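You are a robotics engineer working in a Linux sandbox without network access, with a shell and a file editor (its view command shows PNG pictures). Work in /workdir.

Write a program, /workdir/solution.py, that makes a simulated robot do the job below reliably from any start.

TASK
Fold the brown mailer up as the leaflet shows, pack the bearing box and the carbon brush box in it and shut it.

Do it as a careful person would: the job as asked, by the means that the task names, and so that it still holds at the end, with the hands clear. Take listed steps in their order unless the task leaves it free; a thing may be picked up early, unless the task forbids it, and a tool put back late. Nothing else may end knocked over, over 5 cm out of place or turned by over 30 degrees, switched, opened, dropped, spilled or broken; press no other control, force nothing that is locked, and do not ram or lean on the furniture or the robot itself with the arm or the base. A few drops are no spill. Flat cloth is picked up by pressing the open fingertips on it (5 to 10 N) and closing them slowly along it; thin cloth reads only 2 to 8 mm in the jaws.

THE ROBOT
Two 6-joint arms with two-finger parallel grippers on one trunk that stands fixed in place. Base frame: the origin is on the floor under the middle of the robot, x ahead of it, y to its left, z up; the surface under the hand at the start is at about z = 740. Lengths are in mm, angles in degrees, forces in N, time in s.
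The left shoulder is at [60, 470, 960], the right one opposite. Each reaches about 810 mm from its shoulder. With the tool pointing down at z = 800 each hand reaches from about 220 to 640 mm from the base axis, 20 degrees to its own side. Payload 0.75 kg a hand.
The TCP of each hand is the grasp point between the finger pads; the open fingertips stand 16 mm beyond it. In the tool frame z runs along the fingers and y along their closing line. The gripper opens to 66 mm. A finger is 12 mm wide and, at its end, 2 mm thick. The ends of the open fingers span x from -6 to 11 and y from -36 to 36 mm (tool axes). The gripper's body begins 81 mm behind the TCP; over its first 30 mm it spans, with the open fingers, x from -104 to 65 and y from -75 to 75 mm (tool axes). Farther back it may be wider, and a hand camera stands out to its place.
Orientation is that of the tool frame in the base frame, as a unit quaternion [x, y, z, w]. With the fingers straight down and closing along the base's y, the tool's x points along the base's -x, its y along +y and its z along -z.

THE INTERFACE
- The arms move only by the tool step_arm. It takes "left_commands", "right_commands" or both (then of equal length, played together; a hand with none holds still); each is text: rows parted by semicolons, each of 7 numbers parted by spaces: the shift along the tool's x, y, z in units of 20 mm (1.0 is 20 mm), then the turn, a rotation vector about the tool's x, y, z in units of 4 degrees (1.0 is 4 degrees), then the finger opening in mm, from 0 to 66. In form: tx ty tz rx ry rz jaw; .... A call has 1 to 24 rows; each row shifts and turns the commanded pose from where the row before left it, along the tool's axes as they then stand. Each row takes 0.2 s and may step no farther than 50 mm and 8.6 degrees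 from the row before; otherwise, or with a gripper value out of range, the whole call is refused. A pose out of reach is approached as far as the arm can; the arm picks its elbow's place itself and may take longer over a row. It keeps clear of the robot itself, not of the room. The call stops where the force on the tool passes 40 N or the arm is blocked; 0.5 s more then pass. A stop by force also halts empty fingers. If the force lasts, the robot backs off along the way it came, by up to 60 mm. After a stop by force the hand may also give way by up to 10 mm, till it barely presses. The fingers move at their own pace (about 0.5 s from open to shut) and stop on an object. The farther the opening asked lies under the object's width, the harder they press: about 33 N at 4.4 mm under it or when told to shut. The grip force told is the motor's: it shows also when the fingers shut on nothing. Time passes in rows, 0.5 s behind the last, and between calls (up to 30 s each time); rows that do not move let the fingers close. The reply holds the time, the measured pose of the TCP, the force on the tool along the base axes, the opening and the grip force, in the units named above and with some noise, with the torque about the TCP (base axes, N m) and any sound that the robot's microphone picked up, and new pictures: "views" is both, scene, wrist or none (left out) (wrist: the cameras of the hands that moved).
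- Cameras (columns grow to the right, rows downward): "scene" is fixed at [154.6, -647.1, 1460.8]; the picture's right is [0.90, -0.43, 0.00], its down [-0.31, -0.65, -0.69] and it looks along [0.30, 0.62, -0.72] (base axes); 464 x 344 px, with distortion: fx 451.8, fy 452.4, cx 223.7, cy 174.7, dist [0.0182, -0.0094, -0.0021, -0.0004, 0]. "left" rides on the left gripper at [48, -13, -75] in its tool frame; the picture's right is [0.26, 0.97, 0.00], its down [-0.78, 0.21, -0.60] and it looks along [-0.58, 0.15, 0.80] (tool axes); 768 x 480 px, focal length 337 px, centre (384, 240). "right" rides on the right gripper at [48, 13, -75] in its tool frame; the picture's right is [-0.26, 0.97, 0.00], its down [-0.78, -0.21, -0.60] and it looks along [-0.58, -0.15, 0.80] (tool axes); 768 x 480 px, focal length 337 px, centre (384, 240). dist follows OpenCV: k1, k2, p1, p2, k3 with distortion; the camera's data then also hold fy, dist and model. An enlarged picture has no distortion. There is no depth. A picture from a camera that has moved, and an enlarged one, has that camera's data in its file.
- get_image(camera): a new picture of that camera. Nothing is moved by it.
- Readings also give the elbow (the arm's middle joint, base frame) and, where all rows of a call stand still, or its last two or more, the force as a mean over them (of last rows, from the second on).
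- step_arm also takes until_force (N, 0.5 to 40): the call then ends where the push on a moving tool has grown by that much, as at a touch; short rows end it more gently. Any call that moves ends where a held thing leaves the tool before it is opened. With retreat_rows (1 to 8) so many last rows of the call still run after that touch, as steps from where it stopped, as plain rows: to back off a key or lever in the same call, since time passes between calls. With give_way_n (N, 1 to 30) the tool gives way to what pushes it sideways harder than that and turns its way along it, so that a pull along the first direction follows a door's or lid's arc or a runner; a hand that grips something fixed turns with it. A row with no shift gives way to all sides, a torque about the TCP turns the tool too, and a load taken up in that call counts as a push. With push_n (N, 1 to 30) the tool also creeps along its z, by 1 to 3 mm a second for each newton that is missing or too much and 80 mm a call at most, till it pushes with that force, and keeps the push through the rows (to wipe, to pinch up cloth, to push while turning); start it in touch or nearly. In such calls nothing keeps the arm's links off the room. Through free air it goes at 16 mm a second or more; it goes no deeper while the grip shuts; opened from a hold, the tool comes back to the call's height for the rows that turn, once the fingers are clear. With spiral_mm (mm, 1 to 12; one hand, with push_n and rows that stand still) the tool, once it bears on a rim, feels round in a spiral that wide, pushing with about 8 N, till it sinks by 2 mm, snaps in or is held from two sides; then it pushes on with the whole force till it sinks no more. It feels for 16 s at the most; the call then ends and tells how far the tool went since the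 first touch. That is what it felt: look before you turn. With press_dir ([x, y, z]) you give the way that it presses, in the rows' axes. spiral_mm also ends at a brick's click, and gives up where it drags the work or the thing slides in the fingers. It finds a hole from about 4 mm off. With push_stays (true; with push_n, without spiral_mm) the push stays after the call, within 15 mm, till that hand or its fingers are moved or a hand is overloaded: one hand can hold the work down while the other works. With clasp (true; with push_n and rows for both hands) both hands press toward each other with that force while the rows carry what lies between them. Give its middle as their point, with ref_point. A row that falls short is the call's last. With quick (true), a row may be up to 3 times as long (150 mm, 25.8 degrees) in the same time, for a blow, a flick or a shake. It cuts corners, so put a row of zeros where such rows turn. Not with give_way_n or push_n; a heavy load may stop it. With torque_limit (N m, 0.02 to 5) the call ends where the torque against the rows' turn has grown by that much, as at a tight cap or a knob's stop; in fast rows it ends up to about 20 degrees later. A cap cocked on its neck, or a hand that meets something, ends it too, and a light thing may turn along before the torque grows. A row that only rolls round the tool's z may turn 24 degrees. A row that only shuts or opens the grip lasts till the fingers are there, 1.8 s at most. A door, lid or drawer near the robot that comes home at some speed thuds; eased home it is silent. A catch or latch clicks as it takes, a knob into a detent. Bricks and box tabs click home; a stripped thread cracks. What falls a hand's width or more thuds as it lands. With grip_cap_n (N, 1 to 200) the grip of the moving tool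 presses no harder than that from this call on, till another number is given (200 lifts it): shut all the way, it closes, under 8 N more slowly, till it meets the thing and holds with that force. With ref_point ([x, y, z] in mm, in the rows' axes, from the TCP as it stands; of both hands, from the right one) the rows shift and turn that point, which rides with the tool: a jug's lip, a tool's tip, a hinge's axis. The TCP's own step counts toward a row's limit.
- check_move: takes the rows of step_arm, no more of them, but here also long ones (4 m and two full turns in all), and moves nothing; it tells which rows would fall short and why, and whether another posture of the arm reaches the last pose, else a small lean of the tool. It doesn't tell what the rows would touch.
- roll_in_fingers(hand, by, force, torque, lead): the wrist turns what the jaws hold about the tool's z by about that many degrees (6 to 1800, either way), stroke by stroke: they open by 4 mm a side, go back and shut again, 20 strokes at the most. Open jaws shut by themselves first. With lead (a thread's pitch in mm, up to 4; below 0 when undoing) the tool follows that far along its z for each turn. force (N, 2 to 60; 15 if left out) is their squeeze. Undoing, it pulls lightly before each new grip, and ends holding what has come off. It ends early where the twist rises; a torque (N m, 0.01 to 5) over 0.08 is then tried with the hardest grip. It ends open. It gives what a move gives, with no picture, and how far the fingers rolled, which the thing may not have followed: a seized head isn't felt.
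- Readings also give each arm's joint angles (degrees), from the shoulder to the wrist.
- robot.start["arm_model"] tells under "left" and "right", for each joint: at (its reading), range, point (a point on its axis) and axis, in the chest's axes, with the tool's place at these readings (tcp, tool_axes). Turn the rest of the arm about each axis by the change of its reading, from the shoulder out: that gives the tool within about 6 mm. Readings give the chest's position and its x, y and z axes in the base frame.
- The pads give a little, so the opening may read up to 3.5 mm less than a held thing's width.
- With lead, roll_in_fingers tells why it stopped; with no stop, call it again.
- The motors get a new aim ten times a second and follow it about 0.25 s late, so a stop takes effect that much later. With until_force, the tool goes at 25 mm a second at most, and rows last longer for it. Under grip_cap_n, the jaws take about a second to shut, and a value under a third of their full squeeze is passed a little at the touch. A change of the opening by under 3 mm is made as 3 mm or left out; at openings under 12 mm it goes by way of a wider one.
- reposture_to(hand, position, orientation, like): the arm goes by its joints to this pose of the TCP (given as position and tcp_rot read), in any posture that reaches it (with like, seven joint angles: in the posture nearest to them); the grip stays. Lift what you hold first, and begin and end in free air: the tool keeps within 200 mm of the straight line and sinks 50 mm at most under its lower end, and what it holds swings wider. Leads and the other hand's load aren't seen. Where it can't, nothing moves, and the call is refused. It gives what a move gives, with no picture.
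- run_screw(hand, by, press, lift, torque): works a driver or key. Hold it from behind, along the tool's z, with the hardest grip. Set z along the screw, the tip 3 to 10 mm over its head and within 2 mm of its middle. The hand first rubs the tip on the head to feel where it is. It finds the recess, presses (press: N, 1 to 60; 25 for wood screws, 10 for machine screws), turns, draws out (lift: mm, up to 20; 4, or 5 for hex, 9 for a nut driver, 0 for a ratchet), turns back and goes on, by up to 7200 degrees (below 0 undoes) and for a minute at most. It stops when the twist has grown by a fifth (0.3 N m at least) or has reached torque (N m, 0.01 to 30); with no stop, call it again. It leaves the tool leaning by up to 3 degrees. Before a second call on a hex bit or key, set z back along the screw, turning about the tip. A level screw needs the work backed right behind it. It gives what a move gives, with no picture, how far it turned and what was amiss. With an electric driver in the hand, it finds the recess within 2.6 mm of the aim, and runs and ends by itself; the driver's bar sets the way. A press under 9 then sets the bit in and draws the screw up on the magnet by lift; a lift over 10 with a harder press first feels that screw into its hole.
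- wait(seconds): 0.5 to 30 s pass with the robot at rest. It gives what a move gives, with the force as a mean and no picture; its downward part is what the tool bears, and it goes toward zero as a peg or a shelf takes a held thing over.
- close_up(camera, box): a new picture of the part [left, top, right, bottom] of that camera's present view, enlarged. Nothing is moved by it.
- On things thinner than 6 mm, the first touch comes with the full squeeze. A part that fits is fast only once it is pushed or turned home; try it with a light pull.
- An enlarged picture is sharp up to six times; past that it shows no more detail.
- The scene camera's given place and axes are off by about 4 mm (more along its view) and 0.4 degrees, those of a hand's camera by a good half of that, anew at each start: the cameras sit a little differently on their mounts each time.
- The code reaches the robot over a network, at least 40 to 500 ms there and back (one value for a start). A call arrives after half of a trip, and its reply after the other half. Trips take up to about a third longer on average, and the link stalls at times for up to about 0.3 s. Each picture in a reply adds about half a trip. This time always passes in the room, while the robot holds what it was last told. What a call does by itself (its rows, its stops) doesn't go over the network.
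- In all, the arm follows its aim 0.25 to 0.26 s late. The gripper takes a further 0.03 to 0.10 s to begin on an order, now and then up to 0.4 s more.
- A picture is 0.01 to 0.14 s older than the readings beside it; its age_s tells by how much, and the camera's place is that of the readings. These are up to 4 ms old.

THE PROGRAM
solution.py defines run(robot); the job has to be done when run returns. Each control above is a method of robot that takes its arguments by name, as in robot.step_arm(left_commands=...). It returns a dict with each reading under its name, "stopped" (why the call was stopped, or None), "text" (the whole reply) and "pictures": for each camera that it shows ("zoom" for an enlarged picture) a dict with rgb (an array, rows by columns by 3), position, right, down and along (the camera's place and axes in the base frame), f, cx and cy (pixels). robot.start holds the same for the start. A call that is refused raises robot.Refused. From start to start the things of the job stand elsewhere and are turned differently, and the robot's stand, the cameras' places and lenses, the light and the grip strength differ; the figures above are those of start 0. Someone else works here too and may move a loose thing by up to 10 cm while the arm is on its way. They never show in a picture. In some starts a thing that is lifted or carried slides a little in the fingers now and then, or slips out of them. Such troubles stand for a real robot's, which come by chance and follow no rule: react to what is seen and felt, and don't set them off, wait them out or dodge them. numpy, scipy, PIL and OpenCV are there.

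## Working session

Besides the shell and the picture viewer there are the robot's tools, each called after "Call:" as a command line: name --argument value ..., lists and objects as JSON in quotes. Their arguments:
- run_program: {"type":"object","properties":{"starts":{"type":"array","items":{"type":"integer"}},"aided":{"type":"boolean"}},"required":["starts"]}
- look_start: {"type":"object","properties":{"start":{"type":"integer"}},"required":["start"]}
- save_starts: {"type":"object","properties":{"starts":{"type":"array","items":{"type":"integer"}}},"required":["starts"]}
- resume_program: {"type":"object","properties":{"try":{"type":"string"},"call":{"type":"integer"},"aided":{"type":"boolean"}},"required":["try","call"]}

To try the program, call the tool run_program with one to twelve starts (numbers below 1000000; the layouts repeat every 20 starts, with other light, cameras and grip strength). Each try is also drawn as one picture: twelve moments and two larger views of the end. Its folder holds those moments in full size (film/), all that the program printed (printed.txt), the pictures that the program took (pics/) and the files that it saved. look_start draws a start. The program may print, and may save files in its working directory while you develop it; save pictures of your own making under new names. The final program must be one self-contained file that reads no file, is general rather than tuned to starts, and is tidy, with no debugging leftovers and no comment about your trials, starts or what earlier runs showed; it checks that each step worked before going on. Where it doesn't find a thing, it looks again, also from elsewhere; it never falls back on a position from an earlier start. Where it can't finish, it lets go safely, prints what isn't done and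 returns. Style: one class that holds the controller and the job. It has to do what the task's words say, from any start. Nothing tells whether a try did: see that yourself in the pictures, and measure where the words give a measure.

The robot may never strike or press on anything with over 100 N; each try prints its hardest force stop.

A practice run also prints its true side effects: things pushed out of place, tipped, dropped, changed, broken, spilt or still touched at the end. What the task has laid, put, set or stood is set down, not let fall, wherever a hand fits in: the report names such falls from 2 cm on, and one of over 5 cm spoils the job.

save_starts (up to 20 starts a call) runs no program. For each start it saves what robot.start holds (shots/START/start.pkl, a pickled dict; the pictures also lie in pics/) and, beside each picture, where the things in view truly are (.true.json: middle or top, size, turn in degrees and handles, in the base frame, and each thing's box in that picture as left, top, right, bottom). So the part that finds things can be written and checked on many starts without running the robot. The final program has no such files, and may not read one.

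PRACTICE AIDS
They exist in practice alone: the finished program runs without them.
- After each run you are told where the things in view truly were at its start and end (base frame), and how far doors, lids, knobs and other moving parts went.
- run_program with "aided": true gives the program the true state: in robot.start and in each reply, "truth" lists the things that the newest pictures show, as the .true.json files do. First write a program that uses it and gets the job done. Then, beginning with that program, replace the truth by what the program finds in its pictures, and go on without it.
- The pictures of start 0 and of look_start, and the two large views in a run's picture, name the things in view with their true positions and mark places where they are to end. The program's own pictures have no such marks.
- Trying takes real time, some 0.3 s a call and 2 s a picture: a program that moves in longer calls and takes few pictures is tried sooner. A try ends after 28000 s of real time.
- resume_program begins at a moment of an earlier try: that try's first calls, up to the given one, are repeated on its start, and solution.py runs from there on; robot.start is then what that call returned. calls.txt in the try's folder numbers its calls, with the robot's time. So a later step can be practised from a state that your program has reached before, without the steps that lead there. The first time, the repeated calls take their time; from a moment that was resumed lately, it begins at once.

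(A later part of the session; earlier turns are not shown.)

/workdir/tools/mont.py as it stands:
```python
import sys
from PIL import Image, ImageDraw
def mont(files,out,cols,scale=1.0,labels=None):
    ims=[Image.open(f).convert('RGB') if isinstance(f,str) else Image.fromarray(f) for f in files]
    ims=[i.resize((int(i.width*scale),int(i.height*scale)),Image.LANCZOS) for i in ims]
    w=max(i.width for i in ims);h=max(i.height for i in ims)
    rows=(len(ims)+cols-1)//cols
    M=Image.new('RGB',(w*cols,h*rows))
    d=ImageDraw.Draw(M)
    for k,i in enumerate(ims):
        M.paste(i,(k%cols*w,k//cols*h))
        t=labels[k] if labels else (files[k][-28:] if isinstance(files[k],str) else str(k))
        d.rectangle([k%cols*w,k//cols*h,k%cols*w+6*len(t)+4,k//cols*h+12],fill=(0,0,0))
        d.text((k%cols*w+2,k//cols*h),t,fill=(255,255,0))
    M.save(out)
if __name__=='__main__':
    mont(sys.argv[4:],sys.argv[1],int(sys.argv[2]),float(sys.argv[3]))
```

View /workdir/view/m.png

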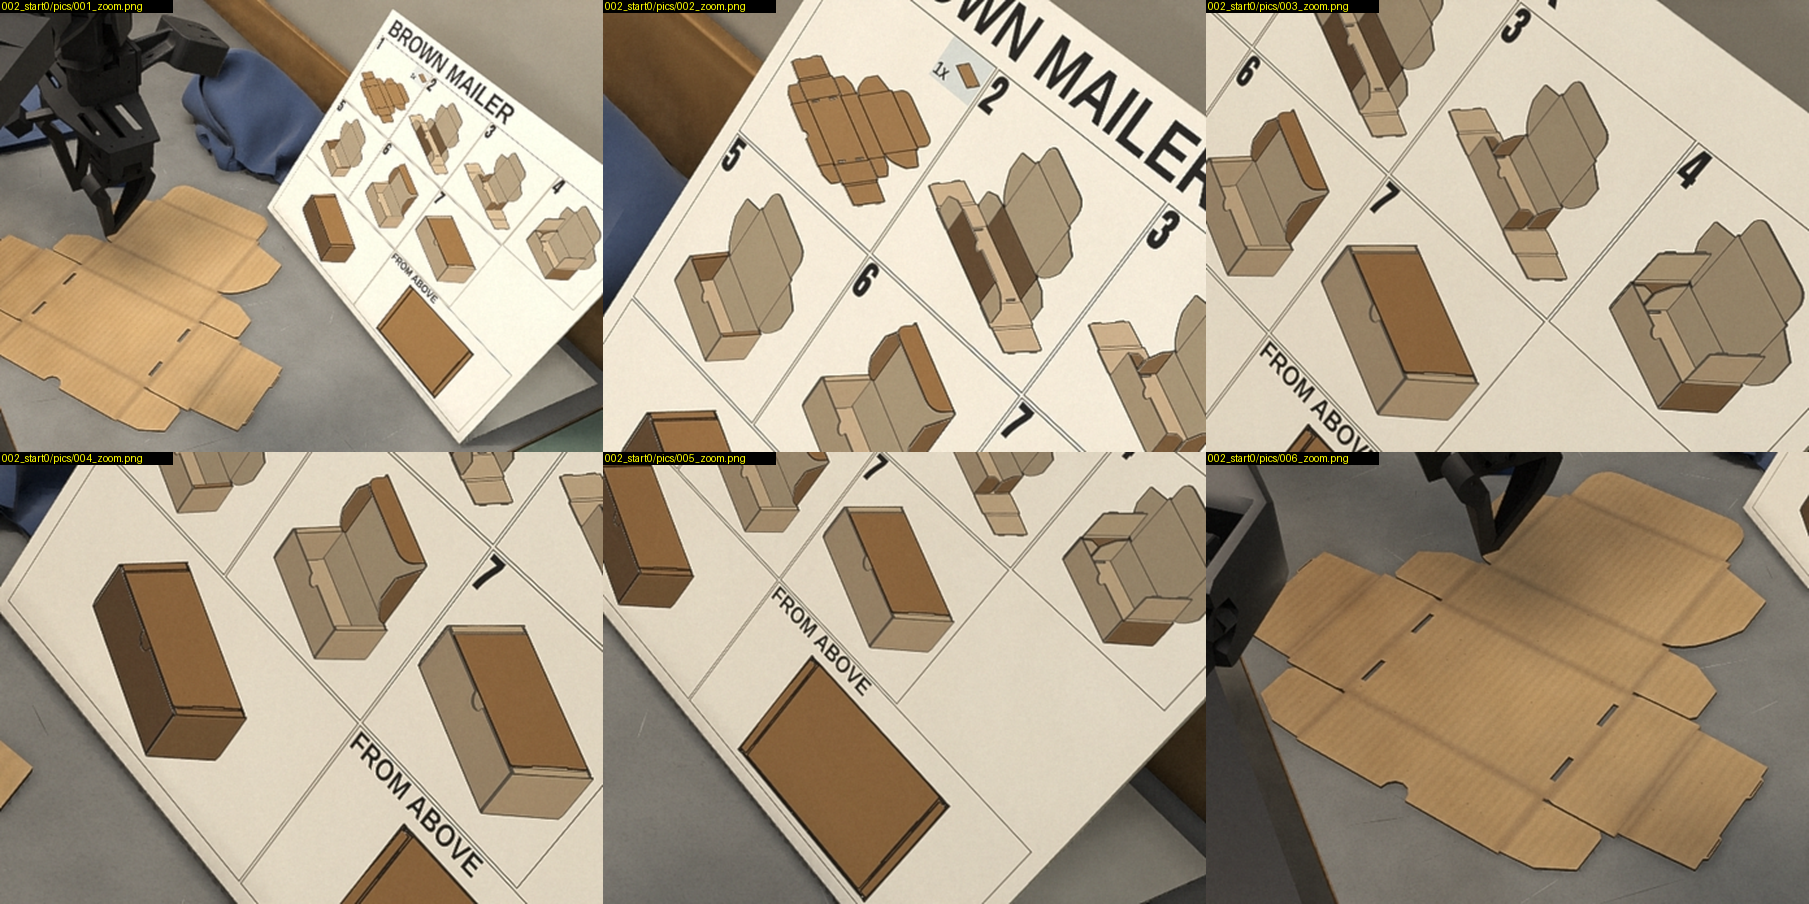

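View /workdir/runs/002_start0/film.png

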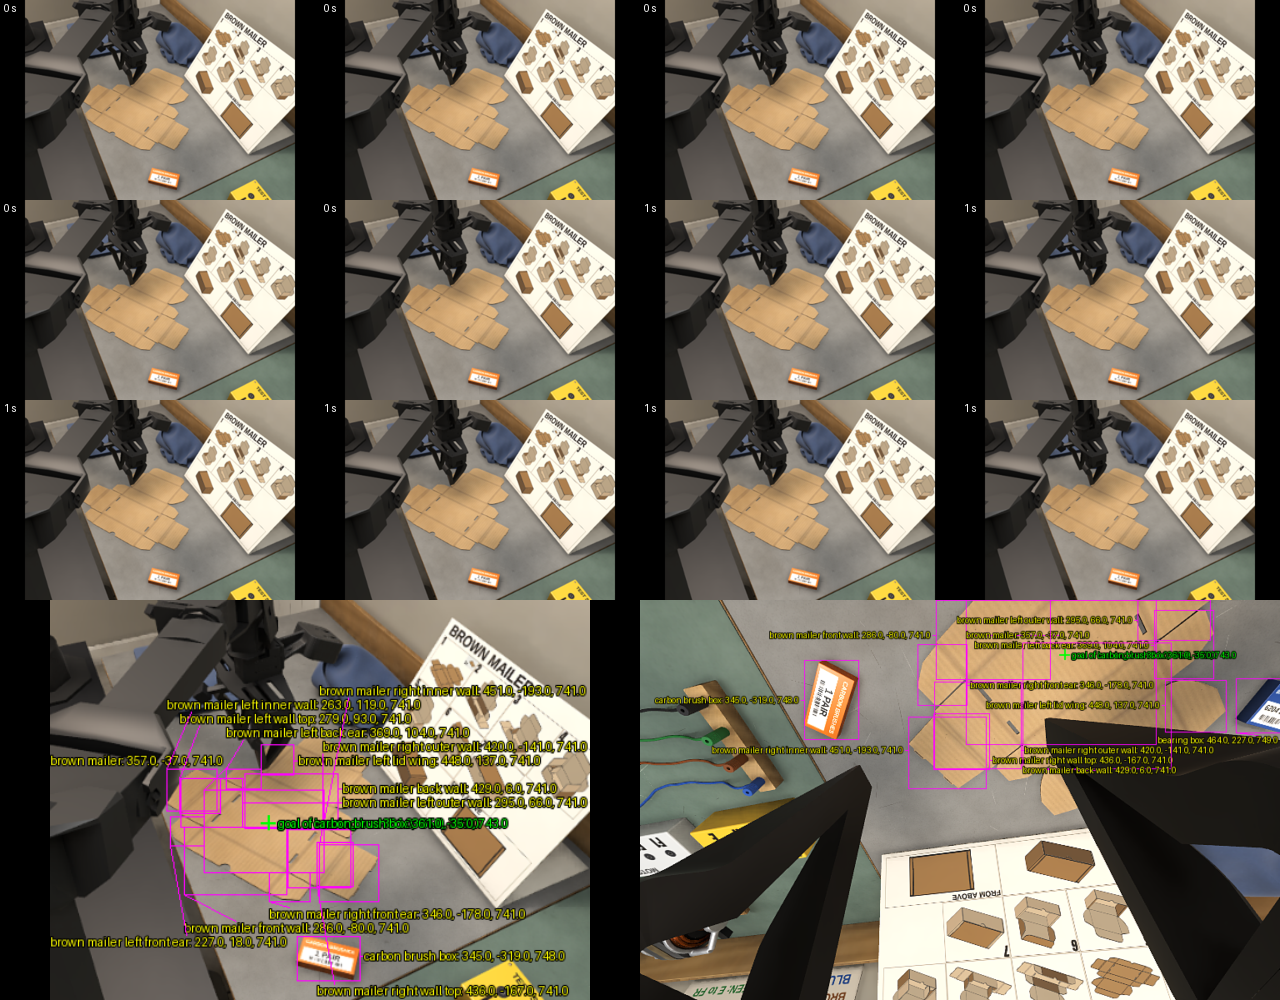

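```bash
cd /workdir; pip list 2>/dev/null | head -50; which gcc g++ cc; cat > tools/a2.py <<'E'
import json,pickle,glob
import numpy as np
from collections import defaultdict
A=defaultdict(list)
for i in range(20):
    T={}
    for f in glob.glob(f'shots/{i}/pics/*.true.json'):
        for t in json.load(open(f))['things']: T[t['name']]=t
    c=np.array(T['brown mailer']['centre'])
    d=np.array(T['brown mailer right inner wall']['centre'])-np.array(T['brown mailer left inner wall']['centre']) if 'brown mailer right inner wall' in T and 'brown mailer left inner wall' in T else None
    y=np.radians(T['brown mailer']['yaw']) if d is None else np.arctan2(d[1],d[0])
    R=np.array([[np.cos(y),-np.sin(y),0],[np.sin(y),np.cos(y),0],[0,0,1]])
    for n,t in T.items():
        if n.startswith('brown'):
            for k in ('centre','pivot','top'):
                if k in t: A[n,k].append(R.T@(np.array(t[k])-c))
            if 'handles' in t: A[n,'h'].append(R.T@(np.array(t['handles'][0])-c))
            if 'axis' in t: A[n,'axis'].append(R.T@(np.array(t['axis'])))
    s=pickle.load(open(f'shots/{i}/start.pkl','rb'))
    print(i,s['pictures']['scene']['position'],s['pictures']['scene']['f'],s['pictures']['scene']['rgb'].shape,s['pictures']['left']['f'],s['pictures']['right']['f'],s['arm_model']['left']['point'][1],s['arm_model']['right']['point'][1],s['chest position'],s['left_position'],s['right_position'], T['brown mailer']['foot_top_z'])
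for k in sorted(A): print(k,len(A[k]),np.round(np.mean(A[k],0),1),np.round(np.std(A[k],0),1))
E
python3 tools/a2.py
```

```text
0 [ 154.6 -647.1 1460.8] 451.8 (344, 464, 3) 337.0 337.0 [60.0, 470.0, 0.0] [60.0, -470.0, 0.0] [0.1, -0.1, 960.0] [326.7, 137.2, 1018.2] [321.8, -147.5, 1034.5] [740.0, 743.0]
1 [ 159.4  692.1 1437.4] 427.5 (344, 464, 3) 337.0 337.0 [60.0, 470.0, 0.0] [60.0, -470.0, 0.0] [-0.0, 0.1, 959.9] [379.5, 176.0, 991.2] [332.2, -123.5, 1052.9] [740.0, 743.0]
2 [ 184.2 -825.8 1372.4] 434.1 (344, 464, 3) 337.0 337.0 [60.0, 470.0, 0.0] [60.0, -470.0, 0.0] [0.0, -0.2, 960.0] [352.1, 34.4, 988.4] [364.4, -290.9, 1004.7] [740.0, 743.0]
3 [ 151.7 -788.8 1383.8] 434.0 (344, 464, 3) 337.0 337.0 [60.0, 470.0, 0.0] [60.0, -470.0, 0.0] [0.0, 0.1, 959.9] [351.6, 40.3, 1008.9] [406.8, -344.7, 968.5] [740.0, 743.0]
4 [-369.3 -916.7 1960.9] 479.0 (344, 464, 3) 337.0 337.0 [60.0, 470.0, 0.0] [60.0, -470.0, 0.0] [-0.2, 0.1, 960.0] [317.5, 156.4, 1036.6] [330.9, -126.5, 1009.8] [740.0, 743.0]
5 [ 158.   649.7 1387.6] 479.0 (344, 464, 3) 337.0 337.0 [60.0, 470.0, 0.0] [60.0, -470.0, 0.0] [0.2, -0.0, 960.0] [340.7, 98.3, 1021.5] [359.5, -213.9, 1010.1] [740.0, 743.0]
6 [ 171.  -831.4 1347.7] 440.4 (344, 464, 3) 337.0 337.0 [60.0, 470.0, 0.0] [60.0, -470.0, 0.0] [0.1, 0.1, 960.3] [343.9, 84.8, 989.2] [343.6, -237.8, 1058.7] [740.0, 743.0]
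7 [  -4.6  886.1 1623.5] 479.0 (344, 464, 3) 337.0 337.0 [60.0, 470.0, 0.0] [60.0, -470.0, 0.0] [-0.0, -0.0, 959.9] [331.1, 124.6, 984.9] [361.9, -209.6, 982.9] [740.0, 743.0]
8 [ 218.5 -653.5 1363.2] 479.0 (344, 464, 3) 337.0 337.0 [60.0, 470.0, 0.0] [60.0, -470.0, 0.0] [-0.1, -0.2, 959.8] [398.4, 311.9, 1067.4] [345.7, -74.1, 966.9] [740.0, 743.0]
9 [ 209.7 -728.6 1422.2] 377.1 (344, 464, 3) 337.0 337.0 [60.0, 470.0, 0.0] [60.0, -470.0, 0.0] [-0.1, 0.1, 960.1] [344.7, 82.5, 1022.1] [355.8, -220.3, 990.8] [740.0, 743.0]
10 [-145.3 -713.5 1834.9] 479.0 (344, 464, 3) 337.0 337.0 [60.0, 470.0, 0.0] [60.0, -470.0, 0.0] [0.1, 0.1, 960.1] [288.8, -16.6, 945.2] [368.6, -419.8, 1004.6] [740.0, 743.0]
11 [ 214.8  527.2 1535.9] 381.7 (344, 464, 3) 337.0 337.0 [60.0, 470.0, 0.0] [60.0, -470.0, 0.0] [0.1, 0.1, 959.9] [323.9, 143.0, 1056.8] [320.9, -150.4, 1052.7] [740.0, 743.0]
12 [-239.5 -798.4 2118.1] 479.0 (344, 464, 3) 337.0 337.0 [60.0, 470.0, 0.0] [60.0, -470.0, 0.0] [0.1, 0.1, 960.0] [365.3, 203.6, 1027.9] [337.5, -106.3, 980.5] [740.0, 743.0]
13 [ 216.1  -12.6 1758.3] 392.3 (344, 464, 3) 337.0 337.0 [60.0, 470.0, 0.0] [60.0, -470.0, 0.0] [0.1, 0.0, 959.8] [345.9, 73.7, 969.4] [424.2, -354.8, 1016.7] [740.0, 743.0]
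14 [ 279.9 -869.5 1315.5] 437.5 (344, 464, 3) 337.0 337.0 [60.0, 470.0, 0.0] [60.0, -470.0, 0.0] [-0.0, 0.0, 960.0] [288.6, 10.7, 945.6] [416.4, -364.1, 1043.0] [740.0, 743.0]
15 [ 202.1  611.3 1456.3] 417.5 (344, 464, 3) 337.0 337.0 [60.0, 470.0, 0.0] [60.0, -470.0, 0.0] [-0.0, -0.1, 959.9] [332.0, 124.1, 1015.0] [328.9, -131.5, 1016.3] [740.0, 743.0]
16 [ 179.5 -787.  1352.2] 448.2 (344, 464, 3) 337.0 337.0 [60.0, 470.0, 0.0] [60.0, -470.0, 0.0] [0.1, 0.1, 960.1] [276.5, 87.5, 1056.4] [358.8, -216.1, 1056.8] [740.0, 743.0]
17 [ 220.1 -664.3 1377. ] 440.3 (344, 464, 3) 337.0 337.0 [60.0, 470.0, 0.0] [60.0, -470.0, 0.0] [0.1, -0.2, 960.0] [403.9, 245.2, 1039.9] [339.6, -100.3, 996.2] [740.0, 743.0]
18 [ 204.2 -639.6 1338.7] 407.3 (344, 464, 3) 337.0 337.0 [60.0, 470.0, 0.0] [60.0, -470.0, 0.0] [0.0, -0.0, 960.0] [395.1, 346.5, 1051.3] [290.5, -8.1, 1070.7] [740.0, 743.0]
19 [  81.5 -721.3 1325.5] 479.0 (344, 464, 3) 337.0 337.0 [60.0, 470.0, 0.0] [60.0, -470.0, 0.0] [0.1, 0.2, 960.0] [328.2, 133.1, 994.6] [275.2, -90.3, 1054.5] [740.0, 743.0]
('brown mailer', 'centre') 20 [0. 0. 0.] [0. 0. 0.]
('brown mailer back wall', 'axis') 15 [ 1. -0.  0.] [0. 0. 0.]
('brown mailer back wall', 'centre') 15 [ 0.2 84.2  0. ] [0.4 0.2 0. ]
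('brown mailer back wall', 'pivot') 15 [ 0.1 56.7  0. ] [0.3 0.5 0. ]
('brown mailer front wall', 'axis') 16 [-1. -0.  0.] [0. 0. 0.]
('brown mailer front wall', 'centre') 16 [ -0.1 -83.5   0. ] [0.4 0.4 0. ]
('brown mailer front wall', 'pivot') 16 [ -0.1 -56.2   0. ] [0.5 0.3 0. ]
('brown mailer inside', 'top') 20 [0. 4. 2.] [0.4 0.3 0. ]
('brown mailer left back ear', 'axis') 18 [-0.  1.  0.] [0. 0. 0.]
('brown mailer left back ear', 'centre') 18 [-114.6   82.9    0. ] [0.4 0.4 0. ]
('brown mailer left back ear', 'h') 18 [-134.4   78.8    0. ] [0.4 0.4 0. ]
('brown mailer left back ear', 'pivot') 18 [-89.9  84.9   0. ] [0.4 0.4 0. ]
('brown mailer left front ear', 'axis') 16 [-0.  1.  0.] [0. 0. 0.]
('brown mailer left front ear', 'centre') 16 [-114.8  -82.7    0. ] [0.5 0.6 0. ]
('brown mailer left front ear', 'h') 16 [-134.4  -78.8    0. ] [0.4 0.5 0. ]
('brown mailer left front ear', 'pivot') 16 [-89.8 -84.8   0. ] [0.4 0.4 0. ]
('brown mailer left inner wall', 'axis') 17 [-0.  1.  0.] [0. 0. 0.]
('brown mailer left inner wall', 'centre') 17 [-182.1   -0.     0. ] [0.3 0.3 0. ]
('brown mailer left inner wall', 'h') 17 [-201.4   -0.     0. ] [0.4 0.6 0. ]
('brown mailer left inner wall', 'pivot') 17 [-1.551e+02 -1.000e-01  0.000e+00] [0.4 0.3 0. ]
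('brown mailer left lid wing', 'axis') 11 [-0.  1.  0.] [0. 0. 0.]
('brown mailer left lid wing', 'centre') 11 [-101.9  167.8    0. ] [0.4 0.6 0. ]
('brown mailer left lid wing', 'h') 11 [-119.7  179.7    0. ] [0.3 0.6 0. ]
('brown mailer left lid wing', 'pivot') 11 [-81.7 164.9   0. ] [0.4 0.6 0. ]
('brown mailer left outer wall', 'axis') 20 [-0.  1.  0.] [0. 0. 0.]
('brown mailer left outer wall', 'centre') 20 [-120.9    0.     0. ] [0.4 0.4 0. ]
('brown mailer left outer wall', 'pivot') 20 [-93.2   0.1   0. ] [0.4 0.5 0. ]
('brown mailer left wall top', 'axis') 18 [-0.  1.  0.] [0. 0. 0.]
('brown mailer left wall top', 'centre') 18 [-1.519e+02 -1.000e-01  0.000e+00] [0.4 0.5 0. ]
('brown mailer left wall top', 'pivot') 18 [-1.482e+02  1.000e-01  0.000e+00] [0.3 0.5 0. ]
('brown mailer lid', 'axis') 6 [1. 0. 0.] [0. 0. 0.]
('brown mailer lid', 'centre') 6 [  0.2 166.4   0. ] [0.3 0.3 0. ]
('brown mailer lid', 'pivot') 6 [  0.2 111.7   0. ] [0.3 0.3 0. ]
('brown mailer right back ear', 'axis') 14 [ 0. -1.  0.] [0. 0. 0.]
('brown mailer right back ear', 'centre') 14 [114.7  82.8   0. ] [0.4 0.4 0. ]
('brown mailer right back ear', 'h') 14 [134.2  78.6   0. ] [0.4 0.4 0. ]
('brown mailer right back ear', 'pivot') 14 [89.9 84.8  0. ] [0.4 0.4 0. ]
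('brown mailer right front ear', 'axis') 15 [ 0. -1.  0.] [0. 0. 0.]
('brown mailer right front ear', 'centre') 15 [114.7 -82.6   0. ] [0.4 0.3 0. ]
('brown mailer right front ear', 'h') 15 [134.5 -78.7   0. ] [0.5 0.4 0. ]
('brown mailer right front ear', 'pivot') 15 [ 89.9 -84.6   0. ] [0.5 0.3 0. ]
('brown mailer right inner wall', 'axis') 16 [-0. -1.  0.] [0. 0. 0.]
('brown mailer right inner wall', 'centre') 16 [182.2   0.    0. ] [0.3 0.2 0. ]
('brown mailer right inner wall', 'h') 16 [201.4  -0.    0. ] [0.3 0.3 0. ]
('brown mailer right inner wall', 'pivot') 16 [ 1.551e+02 -1.000e-01  0.000e+00] [0.3 0.4 0. ]
('brown mailer right lid wing', 'axis') 6 [-0. -1.  0.] [0. 0. 0.]
('brown mailer right lid wing', 'centre') 6 [102.1 167.5   0. ] [0.3 0.4 0. ]
('brown mailer right lid wing', 'h') 6 [120.  179.5   0. ] [0.5 0.3 0. ]
('brown mailer right lid wing', 'pivot') 6 [ 82.1 164.8   0. ] [0.4 0.4 0. ]
('brown mailer right outer wall', 'axis') 18 [ 0. -1.  0.] [0. 0. 0.]
('brown mailer right outer wall', 'centre') 18 [121.1   0.    0. ] [0.4 0.4 0. ]
('brown mailer right outer wall', 'pivot') 18 [93.3 -0.   0. ] [0.3 0.4 0. ]
('brown mailer right wall top', 'axis') 17 [ 0. -1.  0.] [0. 0. 0.]
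('brown mailer right wall top', 'centre') 17 [151.8  -0.    0. ] [0.4 0.3 0. ]
('brown mailer right wall top', 'pivot') 17 [148.3   0.    0. ] [0.3 0.4 0. ]
('brown mailer tuck flap', 'axis') 3 [1. 0. 0.] [0. 0. 0.]
('brown mailer tuck flap', 'centre') 3 [  0.5 245.2   0. ] [0.5 0.2 0. ]
('brown mailer tuck flap', 'h') 3 [  0.6 261.2   0. ] [0.6 0.2 0. ]
('brown mailer tuck flap', 'pivot') 3 [  0.4 221.1   0. ] [0.3 0.1 0. ]
('brown plug', 'centre') 4 [323.6 -78.2  29. ] [161.2 188.9   0. ]which: no gcc in (/usr/local/sbin:/usr/local/bin:/usr/sbin:/usr/bin:/sbin:/bin)
which: no g++ in (/usr/local/sbin:/usr/local/bin:/usr/sbin:/usr/bin:/sbin:/bin)
which: no cc in (/usr/local/sbin:/usr/local/bin:/usr/sbin:/usr/bin:/sbin:/bin)
```

```bash
cd /workdir; cat > solution.py <<'E'
import numpy as np, json, os, sys, time
from scipy.spatial.transform import Rotation as Rot
def rows(p0,R0,p1,R1,jaw,n=None):
    d=np.linalg.norm(p1-p0); rv=Rot.from_matrix(R0.T@R1).as_rotvec()
    n=n or int(max(1,np.ceil(d/25),np.ceil(np.degrees(np.linalg.norm(rv))/6)))
    out=[];R=R0
    for i in range(n):
        t=R.T@(p1-p0)/n/20; r=np.degrees(rv)/n/4
        out.append(' '.join('%.4f'%v for v in [*t,*r,jaw])); R=R@Rot.from_rotvec(rv/n).as_matrix()
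    return out
def run(robot):
    print(os.getcwd(), os.path.exists('/workdir/tools/mont.py'))
    s=robot.start
    P={h:np.array(s[h+'_position']) for h in('left','right')}
    R={h:Rot.from_quat(s[h+'_tcp_rot']).as_matrix() for h in P}
    def go(h,p,Rn,jaw,views='none',n=None):
        p=np.array(p,float)
        rr=rows(P[h],R[h],p,Rn,jaw,n)
        t0=time.time()
        for i in range(0,len(rr),24):
            r=robot.step_arm(**{h+'_commands':';'.join(rr[i:i+24]),'views':views})
        P[h]=p;R[h]=Rn
        print(h,p,'err',np.round(np.array(r[h+'_position'])-p,1),np.round(np.degrees(Rot.from_matrix(Rot.from_quat(r[h+'_tcp_rot']).as_matrix()@Rn.T).as_rotvec()),1),r[h+'_force'],r['time_s'],r['stopped'],'real %.1f'%(time.time()-t0))
        return r
    D=np.array([[-1,0,0],[0,1,0],[0,0,-1.]])
    r=go('left',[300,420,1000],D,66)
    print(r['text'])
    go('right',[300,-480,1000],D,66)
    for k in range(3): go('right',[300,-480,1000],D,66,n=1)
    r=robot.get_image(camera='scene')
    for b in [[110,90,330,270],[130,150,230,225],[130,195,230,270],[180,100,290,180],[200,150,310,230],[200,200,310,280]]:
        robot.close_up(camera='scene',box=b)
    T=Rot.from_euler('y',30,degrees=True).as_matrix()@D
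    go('right',[380,-100,1000],T,0,views='both')
    go('right',[380,-100,900],T,0,views='both')
    go('right',[380,-100,850],D,0,views='both')
    go('right',[380,-100,800],D,0,views='both')
    go('right',[380,-100,790],D,30,views='both')
    go('right',[380,-100,780],D,66,views='both')
    print(robot.check_move(right_commands='0 0 -5 0 0 0 66; 0 0 0 0 20 0 66')['text'])
E
```

```text
(no output)
```

Call:
run_program --starts '[13]' --aided true

```text
start 13: the program ran to its end; ended at 23 s after 19 calls; force stops 0; side effects: none; picture: runs/003_start13/film.png
truly, at the start (base frame, mm): brown mailer middle [361.0, -115.0, 741.0], turned -3.0 degrees; bearing box middle [454.0, 205.0, 749.0], turned 38.0 degrees; brown mailer inside top [362.0, -111.0, 743.0], turned -3.0 degrees; carbon brush box middle [432.0, -329.0, 748.0], turned -31.0 degrees; brown mailer lid middle [370.0, 51.0, 741.0], turned to -0.0 degrees (shut 90.0, open 0.0); brown mailer tuck flap middle [374.0, 130.0, 741.0], turned to -0.0 degrees (shut 90.0, open 0.0); brown mailer left lid wing middle [268.0, 58.0, 741.0], turned to 0.0 degrees (shut 90.0, open 0.0); brown mailer back wall middle [366.0, -31.0, 741.0], turned to -0.0 degrees (shut 90.0, open 0.0); brown mailer right lid wing middle [472.0, 47.0, 741.0], turned to 0.0 degrees (shut 90.0, open 0.0); brown mailer left back ear middle [251.0, -26.0, 741.0], turned to 0.0 degrees (shut 90.0, open 0.0); brown mailer right back ear middle [480.0, -38.0, 741.0], turned to 0.0 degrees (shut 90.0, open 0.0); blue plug middle [424.0, -518.0, 770.0], turned -90.0 degrees; brown plug middle [386.0, -518.0, 770.0], turned -90.0 degrees; green plug middle [348.0, -518.0, 770.0], turned -90.0 degrees; brown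 mailer left outer wall middle [241.0, -108.0, 741.0], turned to -0.0 degrees (shut 90.0, open 0.0); black plug middle [310.0, -518.0, 770.0], turned -90.0 degrees
truly, at the end (base frame, mm): brown mailer middle [361.0, -115.0, 741.0], turned -3.0 degrees; bearing box middle [454.0, 205.0, 749.0], turned 38.0 degrees; brown mailer inside top [362.0, -111.0, 743.0], turned -3.0 degrees; carbon brush box middle [432.0, -329.0, 748.0], turned -31.0 degrees; brown mailer back wall middle [366.0, -31.0, 741.0], turned to -0.0 degrees (shut 90.0, open 0.0); brown mailer front wall middle [357.0, -198.0, 741.0], turned to 0.0 degrees (shut 90.0, open 0.0); brown mailer right outer wall middle [482.0, -121.0, 741.0], turned to -0.0 degrees (shut 90.0, open 0.0); brown mailer right back ear middle [480.0, -38.0, 741.0], turned to 0.0 degrees (shut 90.0, open 0.0); brown mailer right wall top middle [513.0, -123.0, 741.0], turned to 0.0 degrees (shut 90.0, open 0.0); brown mailer right front ear middle [472.0, -203.0, 741.0], turned to -0.0 degrees (shut 90.0, open 0.0); brown mailer left outer wall middle [241.0, -108.0, 741.0], turned to -0.0 degrees (shut 90.0, open 0.0); brown mailer left back ear middle [251.0, -26.0, 741.0], turned to 0.0 degrees (shut 90.0, open 0.0); brown mailer lid middle [370.0, 51.0, 741.0], turned to -0.0 degrees (shut 90.0, open 0.0); brown mailer right inner wall middle [543.0, -124.0, 741.0], turned to 0.0 degrees (shut 90.0, open 0.0); brown mailer left front ear middle [242.0, -191.0, 741.0], turned to -0.0 degrees (shut 90.0, open 0.0); brown mailer left wall top middle [210.0, -107.0, 741.0], turned to -0.0 degrees (shut 90.0, open 0.0)
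truly, parts that move: brown mailer lid turns from 90 (shut) to 0 (open) degrees: -0 at the start, -0 to -0 on the way, -0 at the end; brown mailer tuck flap turns from 90 (shut) to 0 (open) degrees: -0 at the start, -0 to -0 on the way, -0 at the end; brown mailer left lid wing turns from 90 (shut) to 0 (open) degrees: 0 at the start, 0 to 0 on the way, 0 at the end; brown mailer back wall turns from 90 (shut) to 0 (open) degrees: -0 at the start, -0 to -0 on the way, -0 at the end; brown mailer right lid wing turns from 90 (shut) to 0 (open) degrees: 0 at the start, 0 to 0 on the way, 0 at the end; brown mailer left back ear turns from 90 (shut) to 0 (open) degrees: 0 at the start, 0 to 0 on the way, 0 at the end; brown mailer right back ear turns from 90 (shut) to 0 (open) degrees: 0 at the start, 0 to 0 on the way, 0 at the end; brown mailer left outer wall turns from 90 (shut) to 0 (open) degrees: -0 at the start, -0 to -0 on the way, -0 at the end
/workdir/runs/003_start13 True
left [ 300.  420. 1000.] err [ 2.3 -1.7 -0.2] [-0.7  0.1  0. ] [2.0, -0.8, 0.7] 3.6 None real 2.9
time_s: 3.6
left_position: [302.3, 418.3, 999.8]
left_tcp_rot: [0.0, 1.0, -0.006, -0.001]
left_force: [2.0, -0.8, 0.7]
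left_torque: [0.02, -0.1, -0.01]
left_grip_width: 65.9
left_finger_force: 0.0
left_joint angles: [11.5, -19.8, 0.0, 121.9, 0.7, 77.8, 11.3]
left_elbow: [14.9, 479.0, 1261.9]
right_position: [424.1, -354.5, 1016.8]
right_tcp_rot: [0.0, 1.0, -0.004, -0.005]
right_force: [-0.3, -0.5, 1.1]
right_torque: [0.04, 0.01, -0.01]
right_grip_width: 65.9
right_finger_force: 0.1
right_joint angles: [17.7, 5.2, 0.0, 91.8, -0.2, 83.7, 17.6]
right_elbow: [143.1, -443.7, 1253.1]
left joints allow a turn about the tool's z of: [180.0, -160.0]
chest position: [0.1, 0.0, 959.8]
chest axes: [[1.0, 0.0, 0.0], [0.0, 1.0, 0.0], [0.0, 0.0, 1.0]]
right [ 300. -480. 1000.] err [ 2.7  1.1 -1.7] [ 0.5  0.6 -0.1] [2.5, 0.7, 0.8] 6.0 None real 1.6
right [ 300. -480. 1000.] err [ 2.   1.  -2.2] [0.2 0.5 0. ] [3.2, 0.6, 0.7] 6.9 None real 0.9
right [ 300. -480. 1000.] err [ 1.9  1.  -2.3] [0.2 0.5 0. ] [2.5, 0.2, 0.9] 7.8 None real 0.7
right [ 300. -480. 1000.] err [ 1.8  0.9 -2.4] [0.2 0.5 0. ] [2.3, -0.1, 1.7] 8.7 None real 0.8
right [ 380. -100. 1000.] err [ 2.6 -2.   0.2] [-0.3 -0.6 -0.2] [-5.6, -5.0, -2.3] 14.6 None real 4.2
right [ 380. -100.  900.] err [ 0.8 -0.5 -8.3] [-1.1  0.7 -0.1] [5.0, 4.4, 0.0] 16.3 None real 2.1
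right [ 380. -100.  850.] err [  1.   -1.5 -11.8] [-1.7  1.1  0. ] [3.2, 3.5, -0.8] 18.2 None real 2.2
right [ 380. -100.  800.] err [3.6 1.  7.7] [-0.1 -0.5  0. ] [0.9, 0.1, 1.1] 19.6 None real 2.0
right [ 380. -100.  790.] err [3.7 1.6 6.5] [ 0.  -0.8 -0.1] [0.5, 1.2, 1.6] 21.4 None real 2.0
right [ 380. -100.  780.] err [3.4 1.4 6.5] [ 0.  -0.7 -0.1] [0.9, 0.3, 1.2] 22.9 None real 2.0
right hand would fall short: row 2 (row 2: joint 5 at its end (1 is at the shoulder); short by 1.0 mm and 31.0 degrees; no clear posture reaches the last pose from here)
```

```bash
cd /workdir; ls runs/003_start13/pics; python3 tools/mont.py view/m.png 3 1.3 runs/003_start13/pics/*zoom*.png;  python3 tools/mont.py view/m2.png 3 0.8 $(ls runs/003_start13/pics/*right*.png | tail -6)
```

```text
000_left.json
000_left.png
000_right.json
000_right.png
000_scene.json
000_scene.png
007_scene.json
007_scene.png
008_zoom.json
008_zoom.png
009_zoom.json
009_zoom.png
010_zoom.json
010_zoom.png
011_zoom.json
011_zoom.png
012_zoom.json
012_zoom.png
013_zoom.json
013_zoom.png
014_right.json
014_right.png
014_scene.json
014_scene.png
015_right.json
015_right.png
015_scene.json
015_scene.png
016_right.json
016_right.png
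016_scene.json
016_scene.png
017_right.json
017_right.png
017_scene.json
017_scene.png
018_right.json
018_right.png
018_scene.json
018_scene.png
019_right.json
019_right.png
019_scene.json
019_scene.png
```

View /workdir/view/m.png

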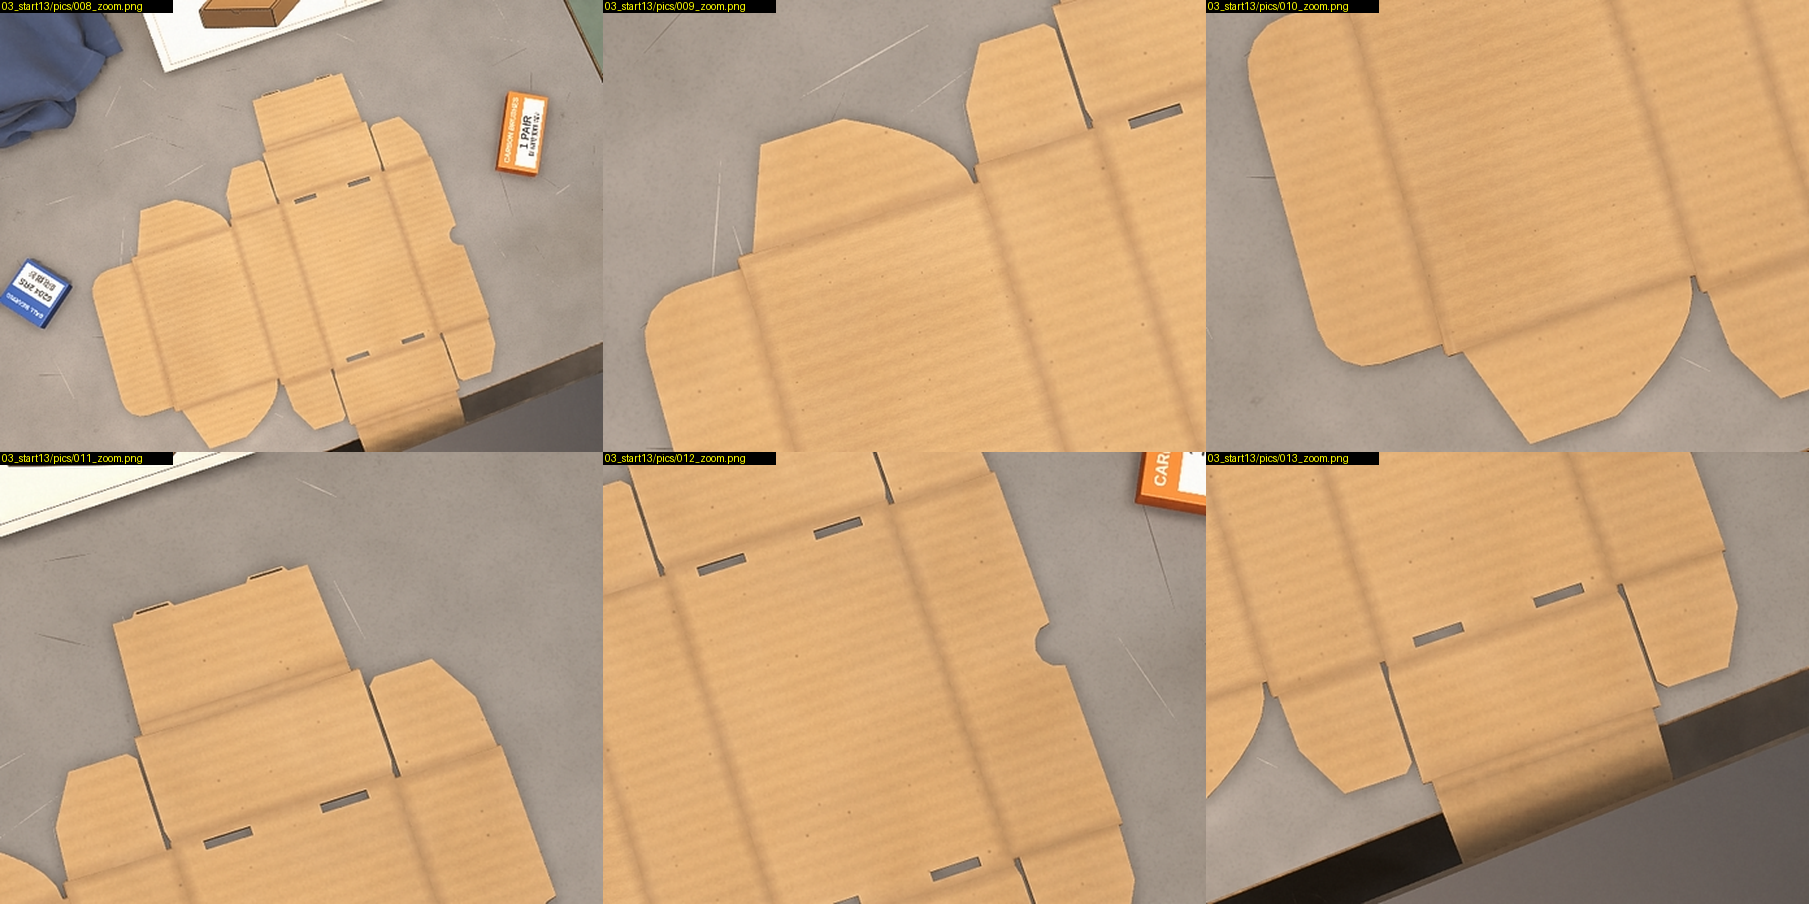

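View /workdir/view/m2.png

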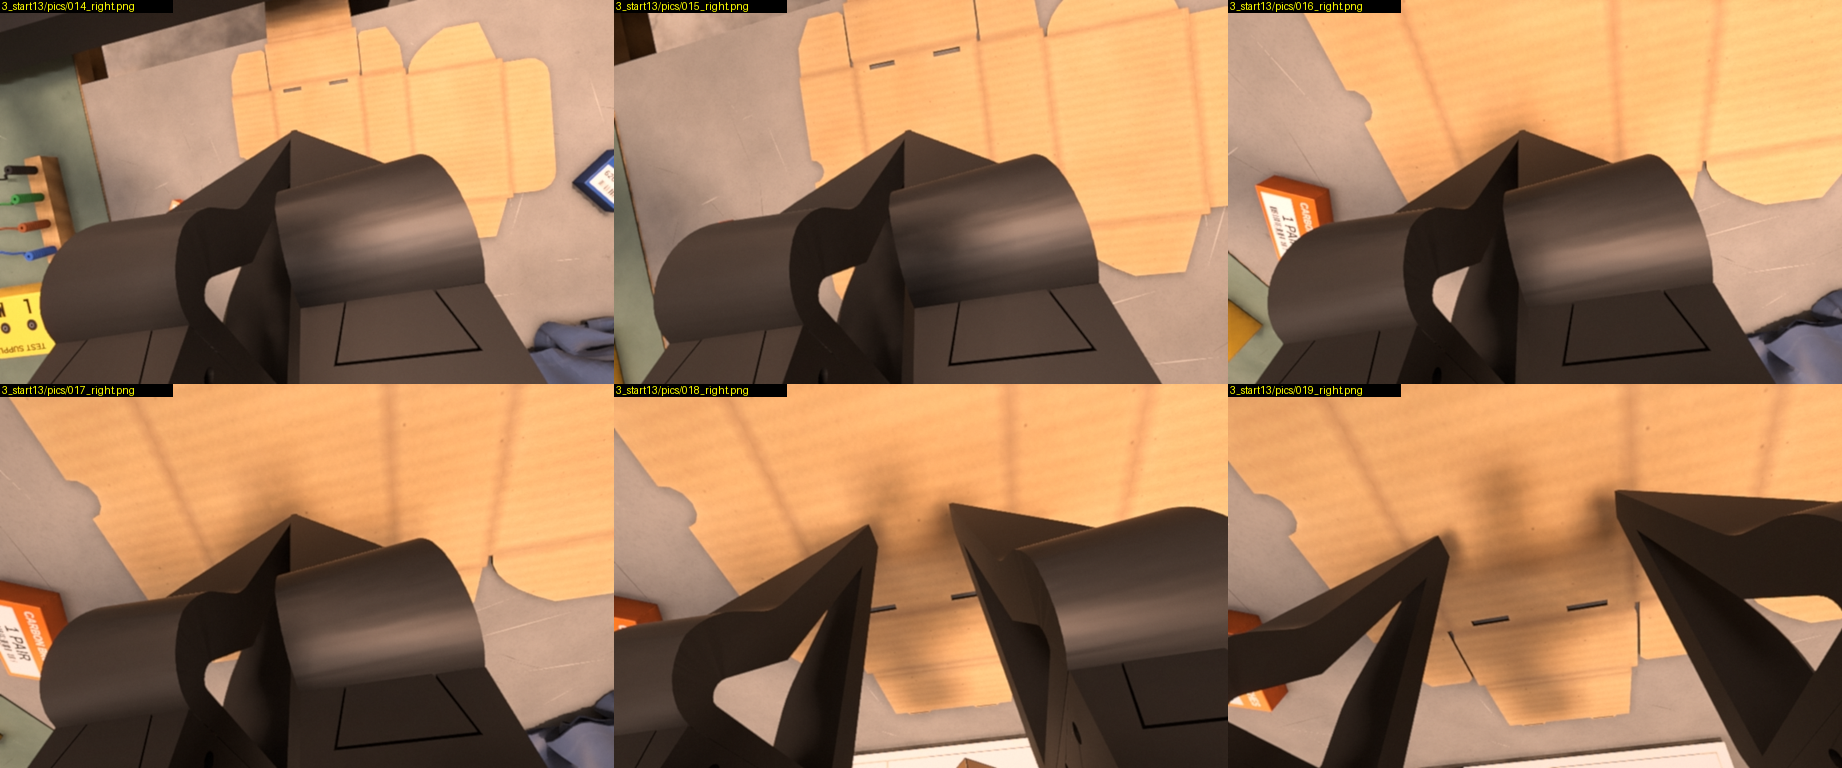

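```bash
cd /workdir; cat > tools/rect.py <<'E'
import json,numpy as np,cv2
def load(f):
    c=json.load(open(f[:-4]+'.json')); c['rgb']=cv2.imread(f)[:,:,::-1].copy(); return c
def proj(c,P):
    d=P-np.array(c['position']); z=d@np.array(c['along'])
    x=d@np.array(c['right'])/z; y=d@np.array(c['down'])/z
    if c.get('dist'):
        k1,k2,p1,p2,k3=c['dist']; r2=x*x+y*y; s=1+k1*r2+k2*r2*r2+k3*r2**3
        x,y=x*s+2*p1*x*y+p2*(r2+2*x*x), y*s+p1*(r2+2*y*y)+2*p2*x*y
    return np.stack([c['cx']+c['f']*x,c['cy']+c.get('fy',c['f'])*y],-1)
if __name__=='__main__':
    S=3.5
    X,Y=np.meshgrid(np.arange(-230,230,1/S),np.arange(290,-130,-1/S))
    y=np.radians(-3.1)
    P=np.stack([361+X*np.cos(y)-Y*np.sin(y),-115+X*np.sin(y)+Y*np.cos(y),743+0*X],-1)
    out=np.zeros(X.shape+(3,),np.uint8)
    for k in range(8,14):
        c=load(f'runs/003_start13/pics/{k:03d}_zoom.png')
        uv=proj(c,P).astype(np.float32)
        im=cv2.remap(c['rgb'],uv[...,0],uv[...,1],cv2.INTER_CUBIC)
        m=(uv[...,0]>2)&(uv[...,0]<461)&(uv[...,1]>2)&(uv[...,1]<345)
        out[m]=im[m]
    np.save('view/rect.npy',out)
    for v in range(-220,230,20):
        u=int((v+230)*S); cv2.line(out,(u,0),(u,12),(0,0,255),1); cv2.putText(out,str(v),(u-12,25),0,.4,(0,0,255))
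    for v in range(-120,290,20):
        u=int((290-v)*S); cv2.line(out,(0,u),(12,u),(0,0,255),1); cv2.putText(out,str(v),(14,u+4),0,.4,(0,0,255))
    cv2.imwrite('view/m.png',out[:,:,::-1])
E
python3 tools/rect.py; cat runs/003_start13/pics/009_zoom.json
```

```text
{"position": [216.1, -12.6, 1758.3], "right": [-0.3556, -0.9347, 0.0], "down": [-0.9118, 0.3468, -0.22], "along": [0.2056, -0.0782, -0.9755], "f": 1821.0, "cx": 434.6, "cy": 114.5, "age_s": 0.082}
```

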